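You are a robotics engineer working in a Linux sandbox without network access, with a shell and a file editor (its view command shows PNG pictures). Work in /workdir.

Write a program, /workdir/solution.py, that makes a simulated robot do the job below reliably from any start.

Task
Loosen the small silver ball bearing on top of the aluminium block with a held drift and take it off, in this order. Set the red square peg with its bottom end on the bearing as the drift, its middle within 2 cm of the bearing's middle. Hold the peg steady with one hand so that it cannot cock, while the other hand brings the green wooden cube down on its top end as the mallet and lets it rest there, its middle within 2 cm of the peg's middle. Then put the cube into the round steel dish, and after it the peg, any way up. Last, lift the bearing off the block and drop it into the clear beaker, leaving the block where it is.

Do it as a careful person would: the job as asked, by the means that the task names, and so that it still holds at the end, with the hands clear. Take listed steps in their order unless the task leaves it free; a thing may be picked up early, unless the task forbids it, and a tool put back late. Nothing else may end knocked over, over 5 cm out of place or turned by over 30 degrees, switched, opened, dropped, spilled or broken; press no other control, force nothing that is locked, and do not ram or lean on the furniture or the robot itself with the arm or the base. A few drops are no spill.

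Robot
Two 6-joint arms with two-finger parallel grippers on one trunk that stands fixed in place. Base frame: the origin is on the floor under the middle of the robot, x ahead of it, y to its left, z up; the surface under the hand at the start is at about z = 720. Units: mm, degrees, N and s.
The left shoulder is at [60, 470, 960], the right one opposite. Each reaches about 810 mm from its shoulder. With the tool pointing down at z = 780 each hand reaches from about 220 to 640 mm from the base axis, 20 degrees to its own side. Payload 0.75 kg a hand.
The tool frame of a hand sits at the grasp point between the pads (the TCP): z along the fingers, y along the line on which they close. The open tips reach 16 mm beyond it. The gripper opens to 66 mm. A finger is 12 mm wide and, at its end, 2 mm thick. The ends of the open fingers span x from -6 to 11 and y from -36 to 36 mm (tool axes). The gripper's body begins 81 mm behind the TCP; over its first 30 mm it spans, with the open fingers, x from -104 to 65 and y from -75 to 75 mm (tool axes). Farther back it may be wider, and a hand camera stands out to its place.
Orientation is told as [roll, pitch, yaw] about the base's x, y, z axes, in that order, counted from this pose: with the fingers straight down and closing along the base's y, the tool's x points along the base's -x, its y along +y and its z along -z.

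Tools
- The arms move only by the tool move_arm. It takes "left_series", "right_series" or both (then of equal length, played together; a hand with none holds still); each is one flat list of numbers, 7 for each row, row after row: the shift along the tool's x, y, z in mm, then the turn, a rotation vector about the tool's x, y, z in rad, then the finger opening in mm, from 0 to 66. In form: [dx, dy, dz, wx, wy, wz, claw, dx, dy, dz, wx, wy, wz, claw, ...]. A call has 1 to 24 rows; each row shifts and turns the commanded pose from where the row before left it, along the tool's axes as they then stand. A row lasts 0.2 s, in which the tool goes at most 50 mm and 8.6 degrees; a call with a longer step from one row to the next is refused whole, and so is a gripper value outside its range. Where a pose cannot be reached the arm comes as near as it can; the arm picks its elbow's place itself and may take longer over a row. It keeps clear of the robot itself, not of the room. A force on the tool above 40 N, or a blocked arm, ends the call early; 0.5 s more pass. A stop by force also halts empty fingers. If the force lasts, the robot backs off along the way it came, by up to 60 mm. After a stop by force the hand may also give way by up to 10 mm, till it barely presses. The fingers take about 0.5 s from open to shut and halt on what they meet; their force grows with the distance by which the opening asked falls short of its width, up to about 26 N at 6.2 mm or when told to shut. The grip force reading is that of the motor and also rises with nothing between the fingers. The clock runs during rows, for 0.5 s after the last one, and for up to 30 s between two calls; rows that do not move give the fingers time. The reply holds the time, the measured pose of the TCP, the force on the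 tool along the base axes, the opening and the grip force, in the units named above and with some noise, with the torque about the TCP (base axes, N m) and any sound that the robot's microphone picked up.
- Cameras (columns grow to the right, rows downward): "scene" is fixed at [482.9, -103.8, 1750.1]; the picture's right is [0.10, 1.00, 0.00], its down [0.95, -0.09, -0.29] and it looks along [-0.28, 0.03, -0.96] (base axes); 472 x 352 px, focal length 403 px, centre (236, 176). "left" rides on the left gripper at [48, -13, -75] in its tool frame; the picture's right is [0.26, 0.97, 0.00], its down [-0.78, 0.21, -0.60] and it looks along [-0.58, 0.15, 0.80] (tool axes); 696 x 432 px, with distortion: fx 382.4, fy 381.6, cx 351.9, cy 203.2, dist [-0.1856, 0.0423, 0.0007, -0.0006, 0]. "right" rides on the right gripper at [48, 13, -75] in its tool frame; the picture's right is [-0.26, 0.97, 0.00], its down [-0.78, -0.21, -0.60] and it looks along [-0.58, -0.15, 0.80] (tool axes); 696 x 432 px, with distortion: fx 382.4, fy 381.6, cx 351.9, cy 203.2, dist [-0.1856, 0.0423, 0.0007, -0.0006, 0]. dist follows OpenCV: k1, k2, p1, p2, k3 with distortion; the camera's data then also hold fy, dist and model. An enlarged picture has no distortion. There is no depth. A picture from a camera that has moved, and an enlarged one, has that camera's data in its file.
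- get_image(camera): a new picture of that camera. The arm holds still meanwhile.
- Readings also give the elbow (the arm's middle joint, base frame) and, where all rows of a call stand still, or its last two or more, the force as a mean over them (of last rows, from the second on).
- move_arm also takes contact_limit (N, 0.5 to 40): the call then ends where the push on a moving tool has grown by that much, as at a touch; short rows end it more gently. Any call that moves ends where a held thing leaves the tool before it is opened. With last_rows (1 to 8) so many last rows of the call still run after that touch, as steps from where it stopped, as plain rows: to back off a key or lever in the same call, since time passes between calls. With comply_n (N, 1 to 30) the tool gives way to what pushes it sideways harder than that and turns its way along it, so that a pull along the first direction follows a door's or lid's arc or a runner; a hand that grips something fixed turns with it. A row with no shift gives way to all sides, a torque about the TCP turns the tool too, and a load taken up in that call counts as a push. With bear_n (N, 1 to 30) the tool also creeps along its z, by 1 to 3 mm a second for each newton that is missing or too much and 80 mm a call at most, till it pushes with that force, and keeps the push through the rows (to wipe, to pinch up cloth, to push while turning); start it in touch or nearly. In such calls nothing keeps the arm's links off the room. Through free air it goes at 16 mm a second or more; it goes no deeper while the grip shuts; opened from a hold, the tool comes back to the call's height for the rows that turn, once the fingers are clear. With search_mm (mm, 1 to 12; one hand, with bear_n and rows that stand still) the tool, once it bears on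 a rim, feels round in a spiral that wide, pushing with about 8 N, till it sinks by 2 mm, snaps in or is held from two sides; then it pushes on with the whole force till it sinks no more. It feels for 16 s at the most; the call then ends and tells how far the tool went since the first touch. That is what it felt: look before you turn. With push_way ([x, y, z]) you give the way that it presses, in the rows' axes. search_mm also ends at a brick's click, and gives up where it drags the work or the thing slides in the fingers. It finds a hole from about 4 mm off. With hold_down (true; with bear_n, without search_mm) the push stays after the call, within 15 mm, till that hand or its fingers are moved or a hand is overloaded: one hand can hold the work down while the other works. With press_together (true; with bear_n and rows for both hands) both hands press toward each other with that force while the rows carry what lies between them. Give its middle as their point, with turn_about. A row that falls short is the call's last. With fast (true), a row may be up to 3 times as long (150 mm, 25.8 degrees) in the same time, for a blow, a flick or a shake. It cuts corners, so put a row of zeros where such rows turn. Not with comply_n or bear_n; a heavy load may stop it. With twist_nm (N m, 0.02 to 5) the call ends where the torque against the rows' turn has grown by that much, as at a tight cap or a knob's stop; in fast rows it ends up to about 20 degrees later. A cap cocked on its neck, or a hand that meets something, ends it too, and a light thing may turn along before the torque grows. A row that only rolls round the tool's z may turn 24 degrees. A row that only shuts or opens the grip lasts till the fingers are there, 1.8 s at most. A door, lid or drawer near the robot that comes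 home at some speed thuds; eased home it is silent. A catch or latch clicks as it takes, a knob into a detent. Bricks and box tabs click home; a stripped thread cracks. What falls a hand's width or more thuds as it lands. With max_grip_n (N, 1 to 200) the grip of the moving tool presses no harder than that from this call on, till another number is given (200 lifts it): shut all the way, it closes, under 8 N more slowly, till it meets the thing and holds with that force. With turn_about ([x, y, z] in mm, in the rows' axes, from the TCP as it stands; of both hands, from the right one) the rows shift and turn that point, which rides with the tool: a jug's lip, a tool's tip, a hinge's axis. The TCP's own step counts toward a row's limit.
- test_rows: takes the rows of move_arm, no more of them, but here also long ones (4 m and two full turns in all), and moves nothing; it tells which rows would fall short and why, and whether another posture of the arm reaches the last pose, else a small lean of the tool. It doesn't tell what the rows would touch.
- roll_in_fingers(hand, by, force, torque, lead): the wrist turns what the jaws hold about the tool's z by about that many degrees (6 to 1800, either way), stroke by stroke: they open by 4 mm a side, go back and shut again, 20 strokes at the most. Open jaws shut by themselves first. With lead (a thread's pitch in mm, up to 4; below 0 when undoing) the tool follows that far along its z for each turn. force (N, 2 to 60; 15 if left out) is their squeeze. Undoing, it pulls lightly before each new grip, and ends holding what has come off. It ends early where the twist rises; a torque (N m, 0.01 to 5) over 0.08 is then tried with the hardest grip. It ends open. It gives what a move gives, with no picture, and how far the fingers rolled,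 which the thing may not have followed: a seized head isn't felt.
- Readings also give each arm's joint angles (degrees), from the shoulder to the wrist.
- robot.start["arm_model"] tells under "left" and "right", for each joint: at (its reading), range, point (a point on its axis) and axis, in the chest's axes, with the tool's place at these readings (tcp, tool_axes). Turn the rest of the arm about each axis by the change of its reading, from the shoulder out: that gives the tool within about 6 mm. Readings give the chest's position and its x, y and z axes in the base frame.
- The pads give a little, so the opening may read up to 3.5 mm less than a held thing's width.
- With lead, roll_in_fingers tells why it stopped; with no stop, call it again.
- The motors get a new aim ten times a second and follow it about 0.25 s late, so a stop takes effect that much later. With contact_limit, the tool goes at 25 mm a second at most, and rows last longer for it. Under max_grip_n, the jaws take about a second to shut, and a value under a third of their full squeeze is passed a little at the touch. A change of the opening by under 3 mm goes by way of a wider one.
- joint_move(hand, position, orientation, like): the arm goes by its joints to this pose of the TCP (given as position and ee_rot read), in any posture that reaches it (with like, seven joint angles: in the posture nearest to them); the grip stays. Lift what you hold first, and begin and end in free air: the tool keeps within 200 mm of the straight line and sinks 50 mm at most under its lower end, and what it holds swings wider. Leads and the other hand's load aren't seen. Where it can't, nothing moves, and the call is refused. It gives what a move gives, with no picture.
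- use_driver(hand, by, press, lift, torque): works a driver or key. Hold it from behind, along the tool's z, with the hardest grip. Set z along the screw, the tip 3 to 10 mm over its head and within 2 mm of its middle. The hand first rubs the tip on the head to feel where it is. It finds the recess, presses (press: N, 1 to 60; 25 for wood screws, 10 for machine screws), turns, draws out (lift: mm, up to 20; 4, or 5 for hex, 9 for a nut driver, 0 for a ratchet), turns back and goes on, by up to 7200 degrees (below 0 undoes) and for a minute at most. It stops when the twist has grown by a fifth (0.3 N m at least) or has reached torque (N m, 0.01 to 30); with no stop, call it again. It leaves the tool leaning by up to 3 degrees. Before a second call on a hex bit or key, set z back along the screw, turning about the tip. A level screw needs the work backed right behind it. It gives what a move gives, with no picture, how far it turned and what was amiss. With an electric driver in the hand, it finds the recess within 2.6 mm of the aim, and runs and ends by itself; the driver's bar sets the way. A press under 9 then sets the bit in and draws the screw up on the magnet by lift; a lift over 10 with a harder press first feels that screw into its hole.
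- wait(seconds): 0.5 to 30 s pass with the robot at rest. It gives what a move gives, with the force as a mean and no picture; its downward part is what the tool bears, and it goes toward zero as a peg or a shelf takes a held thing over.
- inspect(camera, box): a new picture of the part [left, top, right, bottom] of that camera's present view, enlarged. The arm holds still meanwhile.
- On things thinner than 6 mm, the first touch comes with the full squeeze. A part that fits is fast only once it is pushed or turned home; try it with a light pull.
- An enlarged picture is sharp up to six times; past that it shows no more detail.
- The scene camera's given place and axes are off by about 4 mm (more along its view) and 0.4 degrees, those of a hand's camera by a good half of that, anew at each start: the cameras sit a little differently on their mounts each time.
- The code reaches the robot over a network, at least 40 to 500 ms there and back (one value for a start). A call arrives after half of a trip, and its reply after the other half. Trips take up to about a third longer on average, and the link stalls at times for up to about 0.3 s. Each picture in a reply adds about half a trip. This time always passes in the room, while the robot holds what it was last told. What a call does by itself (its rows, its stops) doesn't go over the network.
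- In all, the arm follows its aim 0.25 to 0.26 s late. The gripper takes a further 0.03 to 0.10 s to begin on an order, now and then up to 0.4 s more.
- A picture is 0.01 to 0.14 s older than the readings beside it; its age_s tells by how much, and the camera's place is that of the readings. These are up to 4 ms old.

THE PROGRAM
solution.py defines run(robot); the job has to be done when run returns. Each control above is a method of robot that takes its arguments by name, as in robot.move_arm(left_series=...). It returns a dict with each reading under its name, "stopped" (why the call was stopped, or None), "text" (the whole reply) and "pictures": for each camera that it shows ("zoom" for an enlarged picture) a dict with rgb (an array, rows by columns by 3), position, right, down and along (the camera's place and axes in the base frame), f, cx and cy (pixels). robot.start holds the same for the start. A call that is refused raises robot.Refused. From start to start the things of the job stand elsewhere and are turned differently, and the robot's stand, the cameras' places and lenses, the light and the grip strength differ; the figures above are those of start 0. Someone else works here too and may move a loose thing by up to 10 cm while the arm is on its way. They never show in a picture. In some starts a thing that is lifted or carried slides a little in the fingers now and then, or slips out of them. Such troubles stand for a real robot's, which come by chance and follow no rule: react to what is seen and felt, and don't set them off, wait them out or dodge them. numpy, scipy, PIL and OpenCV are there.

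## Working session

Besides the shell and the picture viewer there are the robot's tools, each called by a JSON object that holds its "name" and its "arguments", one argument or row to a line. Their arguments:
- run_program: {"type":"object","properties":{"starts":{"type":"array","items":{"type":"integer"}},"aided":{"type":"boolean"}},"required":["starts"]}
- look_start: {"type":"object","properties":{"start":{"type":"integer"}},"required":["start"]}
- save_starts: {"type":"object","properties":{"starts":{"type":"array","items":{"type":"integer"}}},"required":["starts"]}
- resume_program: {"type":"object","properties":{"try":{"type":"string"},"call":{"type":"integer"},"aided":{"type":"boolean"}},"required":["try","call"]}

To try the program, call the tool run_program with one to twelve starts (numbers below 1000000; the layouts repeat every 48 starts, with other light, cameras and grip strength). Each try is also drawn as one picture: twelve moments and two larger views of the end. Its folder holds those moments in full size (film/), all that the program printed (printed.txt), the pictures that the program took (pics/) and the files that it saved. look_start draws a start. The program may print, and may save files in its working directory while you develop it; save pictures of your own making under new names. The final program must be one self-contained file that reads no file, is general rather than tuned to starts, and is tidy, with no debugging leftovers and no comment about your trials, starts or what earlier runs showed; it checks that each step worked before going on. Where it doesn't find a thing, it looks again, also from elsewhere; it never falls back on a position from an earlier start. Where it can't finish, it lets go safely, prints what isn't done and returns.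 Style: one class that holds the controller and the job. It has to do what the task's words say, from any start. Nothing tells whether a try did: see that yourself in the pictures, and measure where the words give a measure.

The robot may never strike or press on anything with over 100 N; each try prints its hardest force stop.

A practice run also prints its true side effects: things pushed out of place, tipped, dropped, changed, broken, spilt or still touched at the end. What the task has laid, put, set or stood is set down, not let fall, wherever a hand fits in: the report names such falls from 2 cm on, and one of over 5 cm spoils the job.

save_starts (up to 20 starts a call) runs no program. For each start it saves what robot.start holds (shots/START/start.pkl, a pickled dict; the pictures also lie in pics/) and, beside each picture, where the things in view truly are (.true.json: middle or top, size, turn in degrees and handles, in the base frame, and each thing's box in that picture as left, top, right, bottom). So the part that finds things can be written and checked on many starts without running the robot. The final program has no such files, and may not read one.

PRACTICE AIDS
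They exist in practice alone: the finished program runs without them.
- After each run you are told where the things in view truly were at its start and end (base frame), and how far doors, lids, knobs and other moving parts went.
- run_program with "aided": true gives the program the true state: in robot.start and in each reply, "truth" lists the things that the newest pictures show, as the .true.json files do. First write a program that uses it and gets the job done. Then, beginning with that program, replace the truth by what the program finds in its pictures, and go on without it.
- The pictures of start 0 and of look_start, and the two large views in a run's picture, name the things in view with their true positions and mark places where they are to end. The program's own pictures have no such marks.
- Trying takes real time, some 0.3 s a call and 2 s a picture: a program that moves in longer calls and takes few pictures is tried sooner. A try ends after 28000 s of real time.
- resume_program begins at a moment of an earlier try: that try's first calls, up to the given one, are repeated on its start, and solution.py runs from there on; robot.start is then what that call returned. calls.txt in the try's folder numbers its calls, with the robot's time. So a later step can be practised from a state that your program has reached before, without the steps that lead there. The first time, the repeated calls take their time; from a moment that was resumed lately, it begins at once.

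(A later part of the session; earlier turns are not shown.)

```bash
cd /workdir; sed -n 900,1260p job.py
```

```text
        self.mean, self.cov = before
        return answer

    def glance(self):
        """Stop the step if the scene camera shows that a thing has been moved."""
        view = self.photograph('scene')
        for name in self.standing():
            if self.still_there(name, view) is False and self.still_there(name) is False:
                before = dict(self.base), self.mean.copy(), self.cov.copy()
                former = self.where(name)
                if self.find('scene', name) and apart(self.where(name), former)[0] > 12:
                    raise RuntimeError(f'the {name} has been moved')
                self.base, self.mean, self.cov = before

    def search(self, name):
        """Find a thing with the scene camera, or else with the hands from several places."""
        if self.find('scene', name):
            return
        self.release_peg()
        self.base.pop(name, None)
        for y, hand in itertools.product((470, 300, 130), HANDS):
            self.travel(hand, lookout(hand, y))
            self.look(hand)
            found = self.find(hand, name)
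            self.park(hand)
            if found or self.find('scene', name):
                return
        raise RuntimeError(f'the {name} is nowhere to be seen')

    def survey(self):
        """Make sure of where everything is, and let both hands' cameras take their bearings."""
        for name in ('dish', 'beaker', 'block', 'peg', 'cube', 'bearing'):
            if not self.carrier(name) and (name not in self.base or self.still_there(name) is False):
                self.search(name)
        for hand in HANDS:
            self.look(hand)

    # -------------------------------------------------------------- planning

    @contextmanager
    def supposing(self, hand, T, width=WIDE_OPEN):
        """Plan for a while as if the hand stood empty at T."""
        before = self.q[hand], self.width[hand], self.load[hand]
        self.q[hand], self.width[hand], self.load[hand] = self.solve(hand, T), width, None
        yield
        self.q[hand], self.width[hand], self.load[hand] = before

    def arm_spheres(self, hand, q):
        """Centres and radii of spheres that fill an arm, up to the roots of its fingers."""
        _, elbow, wrist = arm_chain(hand, q)
        body, steps = body_spheres(hand), np.arange(6)[:, None] / 6
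        links = [a[..., None, :] + steps * (b - a)[..., None, :]
                 for a, b in ((elbow, wrist), (elbow, shoulder(hand)))]
        return (np.concatenate([apply(self.tool(hand, q), body[:, :3])] + links, -2),
                np.concatenate([body[:, 3], np.full(12, 42.)]))

    def tip_spheres(self, hand, q, opening, load):
        """The same for the fingers and for their load, given as its name and grip."""
        spheres = finger_spheres(opening)
        if load and load[1] is not None:
            spheres = np.concatenate([spheres, load_spheres(*load)])
        return apply(self.tool(hand, q), spheres[:, :3]), spheres[:, 3]

    def burden(self, hand):
        """The present opening and load of a hand."""
        name = self.load[hand]
        return self.width[hand], name and (name, self.estimate(name))

    def distance(self, name, points):
        local = (points - self.where(name)[:3, 3]) @ self.where(name)[:3, :3]
        half = SIZE[name] / 2
        if name in BOXES:
            return box_distance(local, -half, half)
        inner, outer = WALL.get(name, (-11, 11))
        section = np.stack([np.hypot(local[..., 0], local[..., 1]), local[..., 2]], -1)
        return box_distance(section, np.array([inner, -half[2]]), np.array([outer, half[2]]))

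    def clearance(self, hand, q, opening, load=None, touch=()):
        """The free room round an arm in each posture; fingers and load may meet what touch names."""
        other = OTHER[hand]
        their_centres, their_radii = map(np.concatenate, zip(
            self.arm_spheres(other, self.q[other]), self.tip_spheres(other, self.q[other], *self.burden(other))))
        least = np.full(len(q), np.inf)
        for (centres, radii), spared in ((self.arm_spheres(hand, q), ()),
                                         (self.tip_spheres(hand, q, opening, load), touch)):
            gaps = [box_distance(centres, *box) for box in (PLINTH, MONITOR, TOWER)]
            gaps += [self.distance(name, centres) for name in self.standing()
                     if name not in spared and not (load and name == load[0])]
            if 'table' not in spared:
                gaps += [centres[..., 2] - TABLE, box_distance(centres, *DESK_CLUTTER)]
            gap = np.min(gaps, axis=0)
            near = box_distance(centres, their_centres.min(0), their_centres.max(0)) < 120
            gap[near] = np.minimum(gap[near], (cdist(centres[near], their_centres) - their_radii).min(1))
            least = np.minimum(least, (gap - radii).min(-1))
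        return least

    def rate(self, hand, T, hover, opening, load=None, touch=()):
        """The cost of each tool pose in T together with the pose from which it is reached."""
        q, q_hover = self.solve(hand, T), self.solve(hand, hover)
        cost = strain(q) + 0.5 * strain(q_hover)
        for joints, weight in ((q, 6), (q_hover, 3)):
            usable = np.isfinite(cost)
            room = self.clearance(hand, joints[usable], opening, load, touch)
            cost[usable] += weight * shortfall(room, 2, 22)
        return cost

    def detour(self, hand, T):
        """A small cost for poses far from the hand's present one."""
        distance, angle = apart(T, self.tool(hand))
        return np.minimum(distance / 20 + angle / 10, 1) * 0.8 + distance / 2000 + angle / 600

    def rate_grasps(self, hand, name, T, steady=False):
        """Tool poses that grasp a thing standing at T, with their costs."""
        if name == 'bearing' and not lies(name, T):
            closing = turn(2, np.arange(0, 360, 15))[..., 0]
        else:
            closing = [s * axis for axis in T[:3, :3 if name == 'cube' else 2].T
                       for s in (-1, 1) if abs(axis[2]) < 0.75]
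        tilts = np.arange(-65, 66, 5)
        tilts = tilts[np.abs(tilts) >= 50] if steady else tilts[np.abs(tilts) <= 55]
        downward = [unit(y * y[2] - UP) for y in closing]
        R = np.concatenate([np.column_stack([np.cross(y, z), y, z]) @ turn(1, -tilts)
                            for y, z in zip(closing, downward)])
        tilts = np.tile(tilts, len(closing))
        if name == 'bearing':
            # The fingertips go down to what it rests on.
            rise = (apply(pose(np.zeros(3), R), PINCH - [[x, 0, TIP_Z] for x in TIP_X])[..., 2].max(1)
                    - half_height(name, T[:3, :3]))
        elif steady:
            rise = np.full(len(R), -8)
        else:
            # How far above the middle the pads bear; a deep grasp is the safer one.
            rises = (-6, 3) if name == 'cube' else (0,) if lies(name, T) else (3, 18)
            rise, R, tilts = np.repeat(rises, len(R)), np.tile(R, (len(rises), 1, 1)), np.tile(tilts, len(rises))
        tools = pose(T[:3, 3] + np.outer(rise, UP) - R @ PINCH, R)
        touch = (name, 'table', 'block') if name == 'bearing' else (name, 'table')
        cost = self.rate(hand, tools, backed_off(tools), OPENING[name][0], (name, None) if steady else None, touch)
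        if steady:
            return tools, cost + ((np.abs(tilts) - 62) / 15) ** 2
        return tools, cost + ((tilts - 5) / (25 if name == 'bearing' else 45)) ** 2 + (rise - rise.min()) / 10

    def rate_holds(self, T, count):
        """The best few tool poses that steady a peg at T, with costs that count the mallet's room."""
        holder = OTHER[self.mallet]
        with self.supposing(self.mallet, lookout(self.mallet)):
            tools, costs = self.rate_grasps(holder, 'peg', T, steady=True)
        costs += shortfall(unit(tools[:, :2, 2]) @ [0, SIDE[holder]], -0.2, 0.8)
        best = np.argsort(costs)[:count]
        cubes = pose(T[:3, 3] + 57.5 * UP, turn(2, np.arange(0, 360, 20)))
        for i in best[np.isfinite(costs[best])]:
            blow_costs = []
            with self.supposing(holder, tools[i], SIZE['peg'][0]):
                for tilt in (15, 40):
                    R = turn(1, -tilt) @ TOOL_DOWN
                    hold = pose(-R @ PINCH, R)
                    blow_costs.append(self.rate(self.mallet, cubes @ hold, shifted(cubes @ hold, 30 * UP),
                                                OPENING['cube'][0], ('cube', inverse(hold)), ('peg',)) + tilt / 60)
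            costs[i] += np.min(blow_costs)
        return tools[best], costs[best]

    def table_spots(self, name):
        """Free places on the table, with costs; the cube belongs on the mallet's side."""
        spots = np.array(list(itertools.product(range(320, 541, 44), range(-270, 271, 45))))
        others = np.array([self.where(other)[:2, 3] for other in self.standing() if other != name])
        radii = [SIZE[other][0] / 2 + 25 * (other == 'block') for other in self.standing() if other != name]
        side = -160 * SIDE[self.mallet] if name == 'cube' else 0
        costs = (np.abs(spots - [430, side]) @ [1 / 300, 1 / 150] + self.random.uniform(0, 0.2, len(spots))
                 + 8 * shortfall(cdist(spots, others) - radii, 30, 110).sum(1))
        return [(spots[i], costs[i]) for i in np.argsort(costs)[:30]]

    def goals(self, name, target):
        """The poses in which a thing may be set down on or in the target, with their costs."""
        if target == 'table':
            spots = self.table_spots(name)
        elif target == 'dish':
            # The cube goes to one side, so that the peg finds room on the other.
            rings = {24: 0} if name == 'cube' else {26: 0, 38: 0.3}
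            spots = [(self.where(target)[:2, 3] + radius * way, cost) for radius, cost in rings.items()
                     for way in turn(2, np.arange(0, 360, 30))[:, :2, 0]]
        else:
            spots = [(self.where(target)[:2, 3], 0)]
        yaws = np.arange(0, 360, 10 if len(spots) == 1 else 15)
        stances = [(np.eye(3), 0 * yaws)]
        if (name, target) == ('peg', 'bearing'):
            centre = np.append(spots[0][0], self.surface(target) + SIZE[name][2] / 2)
            holds = np.tile([self.rate_holds(pose(centre, R), 2)[1].min() for R in turn(2, yaws[yaws < 90])], 4)
            stances = [(np.eye(3), holds)]
        elif name == 'peg':
            # Lying on the table with its top end toward the robot, it is easy to stand up.
            lying = 4 + 3 * np.cos(np.radians(yaws)) if target == 'table' else 0.5 + 0 * yaws
            stances += [(turn(1, 90), lying)] + [(turn(0, 180), 0 * yaws)] * self.struck
        poses = [pose(np.append(xy, self.surface(target) + half_height(name, R)), turn(2, yaws) @ R)
                 for (R, _), (xy, _) in itertools.product(stances, spots)]
        costs = [a + b for (_, a), (_, b) in itertools.product(stances, spots)]
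        return np.concatenate(poses), np.concatenate(costs)

    def rate_goals(self, hand, name, grip, target, goals):
        """The tool poses for letting go of a thing held with that grip, with their costs."""
        if target == 'beaker':
            choices = np.array(list(itertools.product(range(0, 360, 20), (-10, 0, 10, 25, 40), (12, 6, 0, -8))))
            azimuth, tilt, depth = choices.T
            R = turn(2, azimuth) @ turn(1, -tilt) @ TOOL_DOWN
            tools = pose(self.where(target)[:3, 3] + np.outer(47.5 - depth, UP) - R @ grip[:3, 3], R)
            cost, touch = (12 - depth) / 5 + np.abs(tilt) / 20, ()
        else:
            tools, cost = goals[0] @ inverse(grip), goals[1]
            touch = {'bearing': ('bearing', 'block'), 'dish': ('table',)}.get(target, (target,))
            low = apply(tools, finger_spheres(OPENING[name][0])[:, :3])[..., 2].min(1)
            cost = np.where(low > self.surface(target), cost, np.inf)
        cost = cost + strain(self.solve(hand, tools))
        cheap = np.argsort(cost)[:300]
        tools = tools[cheap]
        return tools, cost[cheap] + self.rate(hand, tools, shifted(tools, 30 * UP), OPENING[name][0], (name, grip), touch)

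    def choose_grasp(self, name, target, hands):
        """The hand and tool pose that best serve to take a thing and to bring it to the target."""
        T, goals = self.where(name), self.goals(name, target)
        best, least = None, np.inf
        for hand in hands:
            tools, costs = self.rate_grasps(hand, name, T)
            costs += self.detour(hand, tools)
            for i in np.argsort(costs):
                if costs[i] < least:
                    cost = costs[i] + self.rate_goals(hand, name, inverse(tools[i]) @ T, target, goals)[1].min()
                    if cost < least:
                        best, least = (hand, tools[i]), cost
        return best

    def choose_goal(self, hand, target):
        """The best tool pose for letting go of the hand's load at the target, or None."""
        name = self.load[hand]
        tools, costs = self.rate_goals(hand, name, self.estimate(name), target, self.goals(name, target))
        costs += self.detour(hand, tools)
        return tools[costs.argmin()] if np.isfinite(costs.min()) else None

    def roomy_opening(self, hand, name, T):
        """The opening of the fingers round a thing, as wide as is useful and as there is room for."""
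        openings = np.linspace(*OPENING[name], 5)
        q = self.solve(hand, T[None])
        rooms = [self.clearance(hand, q, opening, (name, None), (name, 'table', 'block')[:2 + (name == 'bearing')])[0]
                 for opening in openings]
        return openings[np.argmax(np.minimum(rooms, (openings - SIZE[name][0]) / 2) + openings / 100)]

    def viewpoints(self, hand, name, near):
        """Tool poses not far from near, from which the hand's camera sees a thing; best first."""
        thing = self.where(name)
        top = thing[:3, 3] + UP * max(half_height(name, thing[:3, :3]) - 20, 0)
        spots = itertools.product((-80, -45, -15), (-70, 0, 70), (75, 115, 160, 210))
        turns = [turn(2, yaw) @ near[:3, :3] @ turn(1, pitch)
                 for yaw in (-30, 0, 30) for pitch in (-15, 0, 15, 35)]
        tools = np.array([pose(top - R @ spot, R) for spot, R in itertools.product(spots, turns)])
        q = self.solve(hand, tools)
        distance, angle = apart(tools, near)
        costs = strain(q) + distance / 120 + angle / 50
        usable = np.isfinite(costs)
        costs[usable] += 3 * shortfall(self.clearance(hand, q[usable], *self.burden(hand)), 15, 40)
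        view, rated = self.view_of(hand, self.robot.start['pictures'][hand]), []
        for i in np.argsort(costs)[:80]:
            if np.isfinite(costs[i]):
                eye = tools[i] @ self.estimate((hand, 'mount'))
                T = inverse(eye) @ thing
                share = self.edges(view, name, T, eye, self.blockers(name, hand, q[i])).share
                rim = np.abs(project(view, T[:3, 3]) * 2 / view.size - 1).max()
                slant = 1 + unit(thing[:3, 3] - eye[:3, 3])[2]
                if share > 0.35:
                    rated.append((costs[i] + 4 * (1 - share) + 4 * max(rim - 0.55, 0) + 3 * slant ** 2, i))
        return [tools[i] for _, i in sorted(rated)]

    def route(self, hand, goal):
        """A dense path of joint angles to the goal that keeps clear of everything."""
        start, burden = self.q[hand], self.burden(hand)
        ample = 45 if self.load[hand] else 30       # a load may slide down on the way

        def raised(q, height):
            T = self.tool(hand, q)
            inward = unit((shoulder(hand) - T[:3, 3]) * [1, 1, 0])
            return [self.solve(hand, shifted(T, height * UP + 0.3 * max(height - 30, 0) * inward))] if height else []

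        def rated(corners):
            corners = np.array([start, *corners, goal])
            if not np.all(np.isfinite(strain(corners[1:-1]))):
                return np.inf, None
            path = np.concatenate([np.linspace(a, b, int(np.abs(b - a).max() / 1.5) + 2)[1:]
                                   for a, b in zip(corners, corners[1:])])
            tools = self.tool(hand, np.vstack([start, path]))
            distance, angle = apart(tools[1:], tools[:-1])
            gone = np.cumsum(distance + angle)
            room = self.clearance(hand, path, *burden)
            wanted = np.minimum(np.minimum(ends[0] + gone / 5, ends[1] + (gone[-1] - gone) / 5), ample)
            if np.any(room < np.minimum(wanted - 4, 6)):
                return np.inf, None
            return gone[-1] / 100 + max(np.max(wanted - room) - 2, 0) / 3, path

        ends = self.clearance(hand, np.array([start, goal]), *burden)
        heights = (0, 30, 65, 110, 170)
        options = [rated(raised(start, a) + raised(goal, b)) for a in heights for b in heights]
        if min(cost for cost, _ in options) > 12:
            for _ in range(100):
                middle = (start + goal) / 2 + self.random.normal(size=6) * [12, 12, 15, 25, 20, 25]
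                a, b = self.random.choice(heights[:3], 2)
                options.append(rated(raised(start, a) + [middle] + raised(goal, b)))
        path = min(options, key=lambda option: option[0])[1]
        if path is None:
            raise RuntimeError(f'the {hand} arm has no free way')
        return path

    # ---------------------------------------------------------------- moving

    def swing(self, hand, q):
        """Go by the robot's own joint move, which also makes the commanded pose known."""
        T = arm_chain(hand, q - joint_lag(hand, q)[0])[0]
        angles = Rotation.from_matrix(T[:3, :3] @ TOOL_DOWN).as_euler('xyz', degrees=True)
        self.read(self.robot.joint_move(hand=hand, position=T[:3, 3].tolist(), orientation=angles.tolist(),
                                        like=np.insert(q, 2, 0).tolist()))
        self.command[hand] = T

    def send(self, hand, commands, openings):
        """Play commanded tool poses and finger openings, as rows."""
        rows, previous = [], self.command[hand]
        for command, opening in zip(commands, openings):
            step = difference(command, previous)
            parts = int(max(np.linalg.norm(step[:3]) / 48, np.linalg.norm(step[3:]) / 8.3)) + 1
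            for _ in range(parts):
                local = np.radians(previous[:3, :3].T @ step[3:] / parts)
                row = [*(previous[:3, :3].T @ step[:3] / parts), *local, opening]
                previous = nudge(previous, step / parts)
                rows.append(([float(value) for value in row], previous))
        for first in range(0, len(rows), 24):
            batch, before = rows[first:first + 24], self.tool(hand)
            reply = self.robot.move_arm(**{hand + '_series': [value for row, _ in batch for value in row]})
            self.command[hand], self.opening[hand] = batch[-1][1], batch[-1][0][6]
            self.read(reply)
            self.forget_flex(hand, *apart(self.tool(hand), before))
            if reply['stopped']:
                self.command[hand] = self.tool_reading(reply, hand)
                self.swing(hand, self.q[hand])
                raise RuntimeError(f"the {hand} arm was stopped ({reply['stopped']})")
            if self.load[hand] and self.opening[hand] == 0 and not self.grips(hand, self.load[hand]):
                raise RuntimeError(f'the {self.load[hand]} has slipped')

    def follow(self, hand, path, pace, start=None):
        """Follow joint angles at up to pace mm a row, commanding ahead of sag and friction.

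        The last command leaves the friction out, so that the arm at rest doesn't creep on.
        Returns the way in which each joint last turned.
        """
        path = np.vstack([self.q[hand] if start is None else start, path])
        tools = arm_chain(hand, path)[0]
        distance, angle = apart(tools[1:], tools[:-1])
        effort = np.max([distance / pace, angle / 6, np.abs(np.diff(path, axis=0)).max(1) / 6], axis=0)
        effort = np.append(0, np.cumsum(effort))
        phases = np.linspace(0, np.pi, int(1.6 * effort[-1]) + 3)
        aims = np.column_stack([np.interp(effort[-1] * (1 - np.cos(phases)) / 2, effort, joint)
                                for joint in path.T])

        def command(q, way):
            sag, band = joint_lag(hand, q)
            trim = (self.trim[hand] * [1 - way, 1 + way]).sum(0) / 2
            return arm_chain(hand, q - sag + band * way - trim)[0]

        commands, way = [], np.zeros(6)
```

```bash
cd /workdir; sed -n 1260,1620p job.py; cat dev/debug_tail.py; cat mk.sh
```

```text
        commands, way = [], np.zeros(6)
        for before, q in zip(aims, aims[1:]):
            way = np.clip(way + (q - before) / 0.06, -1, 1)
            commands.append(command(q, way))
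        commands += 3 * commands[-1:] + [command(aims[-1], np.zeros(6))]
        self.send(hand, commands, [self.opening[hand]] * len(commands))
        return way

    def move(self, hand, path, pace):
        """Follow a path through free air, and learn from what it missed."""
        way = self.follow(hand, path, pace)
        miss = np.clip(self.q[hand] - path[-1], -0.5, 0.5)
        self.trim[hand] = np.clip(self.trim[hand] + 0.4 * miss * [1 - way, 1 + way], -0.7, 0.7)

    def straight(self, hand, start, T):
        """The joint angles along the straight line from one tool pose to another."""
        path = self.solve(hand, np.array([nudge(start, share * difference(T, start))
                                          for share in np.linspace(0, 1, 7)[1:]]))
        if np.isnan(path).any():
            raise RuntimeError(f'the {hand} arm cannot reach that far')
        return path

    def reach(self, hand, T, within=1.2):
        """Go straight to a nearby pose, and correct a miss of more than within mm sideways."""
        for _ in range(3):
            self.move(hand, self.straight(hand, self.tool(hand), T), 10)
            miss = difference(self.tool(hand), T)
            if np.hypot(miss[0], miss[1]) < within and abs(miss[2]) < 2.5 * within:
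                return

    def lower(self, hand, T):
        """Sink to a pose and on, until something underneath holds the hand back."""
        aim, start = self.tool(hand), None
        for above in (4, 1, -1, -3, -5, -7, -9, -11, -13):
            height, step = self.tool(hand)[2, 3], aim[2, 3] - T[2, 3] - above
            path = self.straight(hand, aim, shifted(T, above * UP))
            self.follow(hand, path, 3, start)
            aim, start = shifted(T, above * UP), path[-1]
            now = self.tool(hand)[2, 3]
            if height - now < 0.35 * step and now - aim[2, 3] > 1.5 + np.clip(now - T[2, 3], 0, 4):
                return
        raise RuntimeError(f'the {hand} hand met nothing to rest on')

    def back_off(self, hand):
        """Draw the hand out of close quarters, the way that has most room."""
        T, burden = self.tool(hand), self.burden(hand)
        steps = np.arange(8, 41, 8)[:, None]
        if self.load[hand]:
            veers = np.vstack([np.zeros(3), 0.6 * turn(2, np.arange(0, 360, 45))[..., 0]])
            shifts = [steps * UP + np.maximum(steps - 12, 0) * veer for veer in veers]
        else:
            shifts = [1.2 * steps * way for way in (UP, -T[:3, 2], unit(UP - T[:3, 2]))]
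        paths = [self.solve(hand, shifted(T, shift)) for shift in shifts]
        paths = [path for path in paths if not np.isnan(path).any()]
        rooms = [np.minimum(self.clearance(hand, path, *burden), 25) for path in paths]
        merits = [room.min() + room.mean() / 3 - min(strain(path[-1]), 4) for room, path in zip(rooms, paths)]
        if paths:
            self.move(hand, paths[np.argmax(merits)], 10)

    def travel(self, hand, T, opening=WIDE_OPEN):
        """Go to a pose by a free route; empty fingers take on the opening once they are clear."""
        distance, angle = apart(T, self.tool(hand))
        if distance + angle > 40 and self.clearance(hand, self.q[hand][None], *self.burden(hand))[0] < 14:
            self.back_off(hand)
        if not self.load[hand] and self.opening[hand] != opening:
            self.set_fingers(hand, [opening] * 2)
        goal = self.solve(hand, T)
        if np.isnan(goal).any():
            raise RuntimeError(f'the {hand} arm cannot reach that far')
        self.move(hand, self.route(hand, goal), 24 if self.load[hand] else 36)

    def park(self, hand):
        if apart(self.tool(hand), lookout(hand))[0] > 40:
            self.travel(hand, lookout(hand))

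    def set_fingers(self, hand, openings):
        self.send(hand, [self.command[hand]] * len(openings), openings)

    def open_fingers(self, hand, opening):
        self.set_fingers(hand, [*np.arange(max(self.width[hand] - 3, 0), opening - 3, 4), opening, opening])

    def grips(self, hand, name):
        return -4.5 < self.width[hand] - SIZE[name][0] < 2.5

    # ----------------------------------------------------------------- steps

    def clear_view(self):
        """Take both hands from their first places to the lookouts, upward first if anything is near."""
        for hand in HANDS:
            if self.clearance(hand, self.q[hand][None], WIDE_OPEN)[0] < 30:
                self.swing(hand, self.solve(hand, shifted(self.tool(hand), 120 * UP)))
            self.swing(hand, self.solve(hand, lookout(hand)))

    def watch(self, hand, name, near):
        """Go where the hand's camera sees a thing, and make sure of its place."""
        tried = []
        for T in self.viewpoints(hand, name, near):
            if len(tried) < 2 and all(apart(T, earlier)[0] > 50 for earlier in tried):
                tried.append(T)
                self.travel(hand, T)
                self.glance()
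                if self.look(hand, name)[name]:
                    return
        raise RuntimeError(f'the {hand} camera does not see the {name} in its place')

    def grasp(self, hand, name, T):
        """Bring the fingers round a thing, guided by the hand's camera, and shut them."""
        hold, opening = inverse(self.where(name)) @ T, self.roomy_opening(hand, name, T)
        if sum(apart(T, self.tool(hand))) > 20:
            self.watch(hand, name, backed_off(T))
            self.travel(hand, backed_off(self.where(name) @ hold), opening)
            if self.look(hand, name)[name] is False:
                raise RuntimeError(f'the {name} is not where it was')
        above = 6 * UP if name == 'bearing' else 0
        for _ in range(3):
            self.reach(hand, shifted(self.where(name) @ hold, above))
            if self.look(hand, name)[name] is False:
                raise RuntimeError(f'the {name} is not between the fingers')
            if np.linalg.norm(difference(self.tool(hand), self.where(name) @ hold)[:2]) < 1.6:
                break
        if name == 'bearing':
            self.lower(hand, self.where(name) @ hold)
        width = SIZE[name][0]
        self.set_fingers(hand, [*np.arange(min(width + 12, self.opening[hand] - 4), width - 9, -4), 0, 0])
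        if not self.grips(hand, name):
            self.open_fingers(hand, opening)
            raise RuntimeError(f'the grasp of the {name} failed')

    def pick(self, name, target, hands=HANDS):
        """Lift a thing, held so that it can go to the target if that is possible; gives the hand."""
        if name != 'cube':
            self.release_peg()
        hands = [hand for hand in hands if hand != self.holder]
        choice = self.choose_grasp(name, target, hands) or self.choose_grasp(name, 'table', hands)
        if not choice:
            raise RuntimeError(f'no hand can get at the {name}')
        hand, T = choice
        self.grasp(hand, name, T)
        self.attach(hand, name)
        self.back_off(hand)
        self.look(hand)
        return hand

    def put(self, hand, target):
        """Set the hand's load down on or in the target and open the fingers, without leaving."""
        name = self.load[hand]

        def goal():
            T = self.choose_goal(hand, target)
            if T is None:
                raise RuntimeError(f'the {hand} hand cannot bring the {name} to the {target}')
            return T

        if target != 'table':
            self.watch(hand, target, shifted(goal(), 30 * UP))
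        for attempt in range(3):
            self.travel(hand, shifted(goal(), 25 * UP))
            seen = self.look(hand, target)
            if seen.get(name) is False and target != 'table':
                raise RuntimeError(f'the {name} sits wrongly in the fingers')
            T = goal()
            if sum(apart(shifted(T, 25 * UP), self.tool(hand))) > 25:
                continue
            if target == 'beaker':
                self.reach(hand, shifted(T, 20 * UP))
                self.reach(hand, T, 2.5)
                break
            planned = T @ self.estimate(name)
            self.reach(hand, shifted(T, 9 * UP))
            self.lower(hand, T)
            self.look(hand)
            miss = difference(self.where(name), planned)
            seated = np.hypot(miss[0], miss[1]) < 4 and abs(miss[2]) < 5 and np.hypot(miss[3], miss[4]) < 5
            if seated or (target == 'table' and attempt):
                break
            self.reach(hand, shifted(self.tool(hand), 20 * UP), 5)
        else:
            raise RuntimeError(f'the {name} would not settle on the {target}')
        self.open_fingers(hand, self.roomy_opening(hand, name, self.tool(hand)))
        self.detach(hand, target)
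        if target == 'beaker':
            self.loosen(name, [10, 10, 0, 0, 0, 0])
        elif self.look(hand, name)[name] is False:
            raise RuntimeError(f'the {name} did not stay on the {target}')

    def transfer(self, name, target):
        """Bring a thing to the target, by way of the table if one grasp won't do."""
        for _ in range(3):
            if self.rests_on(name, target):
                return
            hand = self.pick(name, target)
            self.put(hand, 'table' if self.choose_goal(hand, target) is None else target)
            self.park(hand)
            self.release_peg()
            if self.still_there(name) is False:
                self.search(name)
        if not self.rests_on(name, target):
            raise RuntimeError(f'the {name} could not be brought to the {target}')

    def set_aside(self, name):
        self.release_peg()
        hand = self.pick(name, 'table')
        self.put(hand, 'table')
        self.park(hand)

    def lay_cube_ready(self):
        """Move the cube if it lies too near the block, or where the mallet hand can't get at it."""
        self.mallet = self.mallet or ('left' if self.where('cube')[1, 3] > 20 else 'right')
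        gap = np.linalg.norm((self.where('cube') - self.where('block'))[:2, 3])
        if gap < 110 or not self.choose_grasp('cube', 'table', [self.mallet]):
            self.set_aside('cube')

    def hold_peg(self):
        """Take hold of the standing peg from the side, leaving room for the mallet."""
        hand = OTHER[self.mallet]
        tools, costs = self.rate_holds(self.where('peg'), 8)
        if not np.isfinite(costs.min()):
            self.set_aside('peg')
            raise RuntimeError('the peg could not be held as it stood')
        self.grasp(hand, 'peg', tools[costs.argmin()])
        self.holder, self.hold = hand, self.tool(hand)
        self.steady_peg()

    def steady_peg(self):
        """Bear down lightly, so that the peg stays seated, and look at how it stands."""
        self.follow(self.holder, self.straight(self.holder, self.tool(self.holder), shifted(self.hold, -2 * UP)), 2)
        self.loosen('peg', [1.5, 1.5, 0.3, 1, 1, 2])
        if self.look(self.holder, 'peg')['peg'] is False or not self.grips(self.holder, 'peg'):
            self.release_peg()
            raise RuntimeError('the peg is not held as it should be')

    def strike(self):
        """Hold the peg with one hand while the other brings the cube to rest on it."""
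        if not self.holder:
            self.hold_peg()
        self.pick('cube', 'peg', [self.mallet])
        if self.tool(self.holder)[2, 3] > self.hold[2, 3] + 0.7:
            self.steady_peg()
        self.put(self.mallet, 'peg')
        self.back_off(self.mallet)
        self.read(self.robot.wait(seconds=2))
        self.look(self.mallet, 'cube')
        if not (self.grips(self.holder, 'peg') and self.rests_on('cube', 'peg') and self.rests_on('peg', 'bearing')):
            raise RuntimeError('the cube does not rest on the held peg')
        self.struck = True

    def release_peg(self):
        hand, self.holder = self.holder, None
        if hand:
            self.open_fingers(hand, self.roomy_opening(hand, 'peg', self.tool(hand)))
            self.loosen('peg', [1, 1, 0.3, 1, 1, 1])
            self.look(hand, 'peg')
            self.park(hand)

    def work(self):
        """Do what is left of the job, in its order."""
        self.survey()
        if not self.struck:
            self.lay_cube_ready()
            self.transfer('bearing', 'block')
            self.transfer('peg', 'bearing')
            self.strike()
        self.transfer('cube', 'dish')
        self.transfer('peg', 'dish')
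        self.transfer('bearing', 'beaker')
        self.survey()
        if self.undone():
            raise RuntimeError('the last look shows that the job is not done')

    def undone(self):
        steps = [] if self.struck else ['striking the held peg on the bearing with the cube']
        return steps + [f'putting the {name} into the {target}'
                        for name, target in (('cube', 'dish'), ('peg', 'dish'), ('bearing', 'beaker'))
                        if not self.rests_on(name, target)]

    def withdraw(self, fully):
        """After a setback: set down what is still carried, and take the hands out of the way."""
        self.read(self.robot.wait(seconds=1))
        for hand in HANDS:
            self.doubt(hand)
            name = self.load[hand]
            if name and (self.opening[hand] or self.width[hand] < SIZE[name][0] - 6):
                self.last_place[name] = self.where(name)[:3, 3]
                self.load[hand] = None
                del self.base[name]
                self.back_off(hand)
            elif name:
                self.put(hand, 'table')
            if hand != self.holder:
                self.park(hand)
        if fully:
            self.release_peg()

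    def run(self):
        troubles = (RuntimeError, self.robot.Refused)
        for attempt in range(12):
            try:
                if attempt:
                    self.withdraw(fully=attempt % 2 == 0)
                else:
                    self.clear_view()
                self.work()
                print('The job is done.')
                return
            except troubles as trouble:
                print(f'Setback: {trouble}.')
        try:
            self.withdraw(fully=True)
        except troubles as trouble:
            print(f'The hands are not clear: {trouble}.')
        print('Not done:', '; '.join(self.undone()))


def run(robot):
    Job(robot).run()


# ======================================================= development wrapper
import time as _time, pickle as _pickle, traceback as _tb, copy as _copy
np.set_printoptions(precision=1, suppress=True, linewidth=200)
_NAMES={'square peg':'peg','wooden cube':'cube','aluminium block':'block','ball bearing':'bearing','steel parts dish':'dish','lab beaker':'beaker'}
LIMIT=450
class _Spy:
    def __init__(s,r): s._r=r; s.n=0; s.t=0; s.truth={}; s.start=r.start; s.Refused=r.Refused
    def __getattr__(s,k):
        f=getattr(s._r,k)
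        def g(**kw):
            s.n+=1
            if s.n>LIMIT: raise KeyboardInterrupt('call limit')
            r=f(**kw); s.t=r.get('time_s',s.t); s.last=r
            if r.get('pictures'): s.truth={_NAMES[t['name']]:t for t in r.get('truth',[]) if t['name'] in _NAMES}
            if r.get('stopped'): print('   STOP',k,r['stopped'],r['text'][:300].replace('\n',' | '))
            return r
        return g
class Debug(Job):
    def __init__(s,robot):
        super().__init__(_Spy(robot)); s.states={}; s.notes=[]; s.canvas=None
    def p(s,*a): print(f'[{s.robot.n} {s.robot.t:.0f}s]',*a)
    def photograph(s,camera,box=None):
        v=super().photograph(camera,box); v.n=s.robot.n; v.canvas=v.rgb.copy(); s.view=v
        s.states[v.n]=_copy.deepcopy({k:getattr(s,k) for k in('q','width','load','holder','base','mean','cov','opening')}); s.states[v.n]['camera']=camera; s.states[v.n]['truth']=s.robot.truth
        return v
    def match(s,view,name,guesses,spread):
        f=super().match(view,name,guesses,spread); s.fit=f; return f
    def recognise(s,view,name,play=np.zeros(6),strict=False):
        s.fit=None; r=super().recognise(view,name,play,strict); f=s.fit
        if r is not None: s.notes.append(f"{name[:4]}{'' if r else '!'}"+(f" {f.quality:.2f}/{f.surprise:.0f}" if f else ''))
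        if f and hasattr(view,'canvas'):
            for p in f.edges.pixels: cv2.circle(view.canvas,(int(p[0]*16),int(p[1]*16)),18,(0,255,255) if r else (255,0,255),-1,cv2.LINE_AA,4)
        return r
    def errs(s):
        o=''
        for n,t in s.robot.truth.items():
            if n in s.base and n in('peg','cube','bearing'): o+=f" {n[:2]}{(s.where(n)[:3,3]-t['centre']).round().astype(int)}"+(f"t{t['tilt']}" if t.get('tilt') else '')
        return o
    def look(s,hand,aim=None):
        s.notes=[]; r=super().look(hand,aim); s.p('look',hand[0],aim or '','|',', '.join(s.notes),'|',s.errs(), ('grip '+str(s.estimate(s.load[hand])[:3,3])+str(Rotation.from_matrix(s.estimate(s.load[hand])[:3,:3]).as_euler('zxy',degrees=True)[2:])) if s.load[hand] else '')
        im=s.view.canvas; cv2.putText(im,f'{s.view.n} {hand[0]} {aim or ""}',(5,425),0,.8,(255,255,0),2); cv2.imwrite(f'look_{s.view.n:03d}.jpg',im[...,::-1]); return r
    def glance(s):
        s.notes=[]
        try: super().glance()
        finally:
            if '!' in ''.join(s.notes): s.p('glance',', '.join(s.notes))
    def find(s,camera,name):
        n=s.robot.n; r=super().find(camera,name); s.p('find',camera,name,r and s.where(name)[:3,3],s.robot.n-n,'pics',f'{s.fit.quality:.2f}' if s.fit else ''); return r
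    def reach(s,hand,T,within=1.2):
        n=s.robot.n; super().reach(hand,T,within); d=difference(s.tool(hand),T)
        if s.robot.n-n>2 or abs(d[2])>2: s.p('  reach',s.robot.n-n,d[:3])
    def lower(s,hand,T):
        n=s.robot.n
        try: super().lower(hand,T)
        finally: s.p('  lower',s.robot.n-n,difference(s.tool(hand),T),s.robot.last.get(hand+'_ft_force'))
    def grasp(s,hand,name,T):
        s.p('GRASP',hand,name,T[:3,3],f'tilt {np.degrees(np.arctan2(-T[2,0],-T[2,2])):.0f} q',s.solve(hand,T).round())
        super().grasp(hand,name,T); s.p('  width',s.width[hand],'force',s.robot.last[hand+'_grasp_force'])
    def put(s,hand,target):
        s.p('PUT',hand,s.load[hand],target); n=s.load[hand]; super().put(hand,target)
        if target in SIZE: s.p('  off',s.where(n)[:3,3]-s.where(target)[:3,3],{k:(t['centre'],t.get('tilt')) for k,t in s.robot.truth.items() if k in(n,target)})
def run(robot):
    j=Debug(robot); t0=_time.process_time()
    try: j.run()
    except (Exception,KeyboardInterrupt): _tb.print_exc(); print(_tb.format_exc())
    print('cpu',round(_time.process_time()-t0),'offsets',j.mean[j.slot['left','joints']],j.mean[j.slot['right','joints']])
    _pickle.dump(j.states,open('states.pkl','wb'))
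#!/bin/sh
cd /workdir; cat job.py dev/debug_tail.py $1 > solution.py; python3 -m py_compile solution.py
```

```bash
cd /workdir; diff dev/job_v4.py job.py; ls; ls dev; cat dev/replay.py dev/tex.py; ls tries 2>/dev/null | tail -40
```

```text
60c60
< GOOD_FIT = 0.6
---
> GOOD_FIT, SURE_FIT = 0.6, 0.75
130a131,135
> def lies(name, R):
>     """Whether the peg is on its side, or the bearing on its edge."""
>     return name in ('peg', 'bearing') and abs(R[2, 2]) < 0.7
> 
> 
132c137,139
<     """The orientation nearest to R in which the thing lies flat."""
---
>     """The orientation nearest to R in which the thing can rest."""
>     if lies(name, R):
>         return turn(2, np.degrees(np.arctan2(R[1, 2], R[0, 2]))) @ turn(1, 90)
135,136d141
<     if name == 'peg' and abs(R[2, 2]) < 0.7:
<         return turn(2, np.degrees(np.arctan2(R[1, 2], R[0, 2]))) @ turn(1, 90)
144,146c149,152
<         return turn(0, np.array([0, 180]))
<     upright = turn(2, np.arange(0, {'cube': 90, 'peg': 90, 'block': 180}.get(name, 1), step))
<     if name != 'peg':
---
>         upright = turn(0, np.array([0, 180]))
>     else:
>         upright = turn(2, np.arange(0, {'cube': 90, 'peg': 90, 'block': 180}.get(name, 1), step))
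>     if name not in ('peg', 'bearing'):
273a280,293
> def bearing_outline(eye):
>     """The bearing's near face, its bore if that is the open side, and its band if seen from aside."""
>     sight, near = unit(eye), 3.3 * np.sign(eye[2])
>     parts = [ring_outline(10.9, near, 24, PLAIN)]
>     if sight[2] > 0.45:
>         parts.append(ring_outline(3.9, 3.5, 20, DARK))
>     if abs(sight[2]) < 0.45:
>         far, across = ring_outline(10.9, -near, 24, PLAIN), unit(np.cross(UP, sight))
>         parts[0][3][parts[0][2] @ sight > 0] = CREASE
>         parts.append([column[far[2] @ sight > 0] for column in far])
>         parts += [straight_outline(10.9 * s * across, UP, [-2, 0, 2], s * across, PLAIN) for s in (-1, 1)]
>     return parts
> 
> 
292,293c312
<         bore = [ring_outline(3.9, 3.5, 20, DARK)] if eye[2] > 0 else []     # it shows from one side only
<         parts = bore + [ring_outline(10.9, 3.3 * np.sign(eye[2]), 24, PLAIN)]
---
>         parts = bearing_outline(eye)
788c807
<         tiles = [(np.array([x, y]), 'table') for x in range(210, 751, 60) for y in range(-510, 511, 60)]
---
>         tiles = [(np.array([x, y]), 'table') for x in range(210, 691, 60) for y in range(-450, 451, 60)]
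793c812
<             if not in_picture(view, T[:3, 3]):
---
>             if not in_picture(view, T[:3, 3]) or (eye[:3, :3] @ unit(T[:3, 3]))[2] > -0.55:
821c840
<         """Look closely for a thing round a point, and take up its pose if it is there."""
---
>         """The best fit of a thing in an enlarged picture round a point, or None."""
824c843
<             return False
---
>             return None
826,827c845,846
<         for play in ([12, 12, 1, 1, 1, 8], [12, 12, 8, 12, 12, 12]):
<             guesses = inverse(eye) @ self.resting_poses(name, eye[:3, 3], point)
---
>         guesses = inverse(eye) @ self.resting_poses(name, eye[:3, 3], point)
>         for askew, play in enumerate(([12, 12, 1, 1, 1, 8], [12, 12, 8, 12, 12, 12])):
830,832c849,855
<                 break
<         else:
<             return False
---
>                 fit.view, fit.askew = view, askew
>                 return fit
>         return None
> 
>     def adopt(self, name, fit):
>         """Take up the pose that a search has found."""
>         eye = self.eye(fit.view.camera)
834c857
<         if play[3] > 1 and name in ('cube', 'peg'):
---
>         if fit.askew and name in ('cube', 'peg'):
838,842c861,864
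<             centre = poses[apart(poses, T)[1].argmin(), :3, 3]
<             self.restart(name, pose(centre, levelled(name, T[:3, :3])), [10, 10, 0.5, 0.3, 0.3, 10])
<         if not self.recognise(view, name):
<             del self.base[name]
<         return name in self.base
---
>             R = levelled(name, T[:3, :3])
>             centre = poses[np.abs(half_height(name, poses[:, :3, :3]) - half_height(name, R)).argmin(), :3, 3]
>             self.restart(name, pose(centre, R), [10, 10, 0.5, 0.3, 0.3, 10])
>         return self.recognise(fit.view, name)
851,856c873,886
<         if name == 'bearing':
<             likely += [np.append(self.where(support)[:2, 3], self.surface(support) + 3.5)
<                        for support in self.supports(name)]
<         if not (any(self.examine(camera, name, place) for place in likely)
<                 or any(self.examine(camera, name, place)
<                        for place in self.sightings(self.photograph(camera), name))):
---
> 
>         def places():
>             yield from likely
>             if name == 'bearing':
>                 for support in self.supports(name):
>                     yield np.append(self.where(support)[:2, 3], self.surface(support) + 3.5)
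>             yield from self.sightings(self.photograph(camera), name)
> 
>         fits = []
>         for fit in filter(None, (self.examine(camera, name, place) for place in places())):
>             fits.append(fit)
>             if fit.quality > SURE_FIT:
>                 break
>         if not fits or not self.adopt(name, max(fits, key=lambda fit: fit.quality)):
860c890
<         if name == 'peg' and abs(T[2, 2]) < 0.7 and likely and T[:3, 2] @ (T[:3, 3] - likely[0]) < 0:
---
>         if name == 'peg' and lies(name, T) and likely and T[:3, 2] @ (T[:3, 3] - likely[0]) < 0:
983c1013
<         if name == 'bearing':
---
>         if name == 'bearing' and not lies(name, T):
986c1016
<             closing = [s * axis for axis in T[:3, :2 if name == 'peg' else 3].T
---
>             closing = [s * axis for axis in T[:3, :3 if name == 'cube' else 2].T
995c1025,1027
<             rise = apply(pose(np.zeros(3), R), PINCH - [[x, 0, TIP_Z] for x in TIP_X])[..., 2].max(1) - 3.5
---
>             # The fingertips go down to what it rests on.
>             rise = (apply(pose(np.zeros(3), R), PINCH - [[x, 0, TIP_Z] for x in TIP_X])[..., 2].max(1)
>                     - half_height(name, T[:3, :3]))
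1000c1032
<             rises = (-6, 3) if name == 'cube' else (3, 18) if abs(T[2, 2]) > 0.7 else (0,)
---
>             rises = (-6, 3) if name == 'cube' else (0,) if lies(name, T) else (3, 18)
__pycache__
dev
job.py
mk.sh
pics
runs
shots
solution.py
start0
__pycache__
collect1.py
collect2.py
collect3.py
core.py
creep.py
debug_tail.py
errm.py
errm2.py
errm3.py
fit0.pkl
fit0.py
fit_0.png
fit_1.png
fit_16.png
fit_2.png
fit_33.png
fit_7.png
job_v1.py
job_v2.py
job_v3.py
job_v4.py
lag.py
lag2.py
lag3.py
m.png
m0.png
m1.png
m2.png
mont.py
p0.txt
p1.txt
plan_all.txt
r0.pkl
r0.pkl_r1.pkl.rows
r1.pkl
rect.py
replay.py
t33.py
t99.py
tab.py
tcol.py
tdish.py
tex.py
tfind.py
tips.py
tload.py
tplan.py
tring.py
tstart.py
import sys,pickle,json,glob,re,copy,os; sys.path[:0]=['/workdir','/workdir/dev']
from job import *
from PIL import Image
np.set_printoptions(precision=1,suppress=True,linewidth=200)
def pictures(d):
    S=pickle.load(open(d+'/states.pkl','rb')); fs=sorted(glob.glob(d+'/pics/*.json'),key=lambda f:int(os.path.basename(f).split('_')[0])); fs=[f for f in fs if not os.path.basename(f).startswith('000') and 'true' not in f]
    assert len(fs)==len(S),(len(fs),len(S))
    return [(n,S[n],f) for n,f in zip(sorted(S),fs)]
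def load(f):
    j=json.load(open(f)); j['rgb']=np.array(Image.open(f[:-4]+'png').convert('RGB')); return j
class Fake:
    Refused=KeyError
    def __init__(s,d):
        s.start=pickle.load(open('/workdir/shots/0/start.pkl','rb'))
        for c in('scene','left','right'): s.start['pictures'][c]=load(f'{d}/pics/000_{c}.json')
def restore(j,st):
    for k,v in st.items():
        if k not in('camera','truth'): setattr(j,k,copy.deepcopy(v))
def true_pose(name,t,belief):
    R=levelled(name,belief[:3,:3])
    if t.get('tilt') and name!='bearing': return None
    if name in BOXES:
        y0=np.degrees(np.arctan2(R[1,0],R[0,0])); per=180 if name=='block' else 90
        d=(t['yaw']-y0+per/2)%per-per/2
        if abs(d)>30: d=(d+45)%90-45
        R=turn(2,y0+d)
    c=np.array(t['centre'],float); c[2]=np.mean(t['foot_top_z'])
    return pose(c,R)
if __name__=='__main__':
  out=[]
  for d in sys.argv[2:]:
    j=Job(Fake(d)); last={}
    for n,st,f in pictures(d):
        h=st['camera']
        if h=='scene' or n>330: continue
        pic=load(f); view=j.view_of(h,pic); restore(j,st)
        lag=difference(j.camera_pose(pic),arm_chain(h,j.q[h])[0]@j.base[h,'mount'])
        ms=[]
        for name in ['fingers']+j.standing():
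            if name=='fingers' and (j.load[h] or j.holder==h): continue
            if name in WALL: continue
            T=j.tool(h) if name=='fingers' else j.where(name)
            g=inverse(j.eye(h))@T
            if g[2,3]<30: continue
            e=j.edges(view,name,g,j.eye(h),j.blockers(name,h))
            if e.share<.6 or e.count<14 or (name=='bearing' and e.scale<.9): continue
            sp=np.diag(np.square([2,2,3,.5,.5,.5] if name=='fingers' else [8,8,8,3,3,3]))
            fit=j.match(view,name,[g],sp)
            if not fit or fit.quality<.68: continue
            if name!='fingers':
                if name not in st['truth']: continue
                T=true_pose(name,st['truth'][name],T)
                if T is None: continue
            ms.append((name,fit.pose,fit.cov,T,fit.quality))
        out.append(dict(run=d,n=n,h=h,q=j.q[h],prev=last.get(h,j.q[h]),side=st.get('friction',{}).get(h),mount=j.base[h,'mount'],ms=ms,lag=lag,load=j.load[h],holder=j.holder==h)); last[h]=j.q[h]
  pickle.dump(out,open(sys.argv[1],'wb'))
from replay import *
ims=[]
for d,n in (('runs/016_start99',186),('runs/016_start131',208),('runs/015_start97',224),('runs/016_start59',195),('runs/016_start103',219),('runs/016_start140',193),('runs/015_start100',185),('runs/016_start131',209),('runs/016_start131',210),('runs/016_start131',211),('runs/016_start131',3+4),('runs/016_start99',6)):
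    j=Job(Fake(d)); k,st,f=[p for p in pictures(d) if p[0]==n][0]; 
    if n<10: st=[p for p in pictures(d) if p[0]>20][0][1]
    restore(j,st); view=j.view_of('scene',load(f)); j.enlarge=lambda *a:view
    j.base.pop('bearing',None); e=j.eye('scene'); c=np.append((view.size/2-view.centre)/view.focal,1); r=e[:3,:3]@c; p=e[:3,3]+r*(727.5-e[2,3])/r[2]
    m=j.match; log=[]
    def mm(*a):
        r=m(*a); log.append(r); return r
    j.match=mm
    fit=j.examine('scene','bearing',p)
    print(d,n,p,[r and float(round(r.quality,2)) for r in log],fit and (j.adopt('bearing',fit),j.where('bearing')[:3,3],j.where('bearing')[:3,2],j.rests_on('bearing','beaker')),st['truth'].get('bearing',{}).get('centre'))
    im=cv2.resize(view.rgb,None,fx=2,fy=2)
    if log[0]:
        for q,kd in zip(log[0].edges.pixels,log[0].edges.kinds): cv2.circle(im,tuple((q*2+.5).astype(int)),2,(255,0,0) if kd!=CREASE else (0,0,255),-1)
        c=(log[0].edges.pixels.mean(0)*2).astype(int); c=np.clip(c,150,np.array(im.shape[1::-1])-150); ims.append(im[c[1]-150:c[1]+150,c[0]-150:c[0]+150])
ims+=[ims[0]*0]*(-len(ims)%6)
cv2.imwrite('dev/m.png',np.vstack([np.hstack(ims[i:i+6]) for i in range(0,len(ims),6)])[...,::-1])
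```

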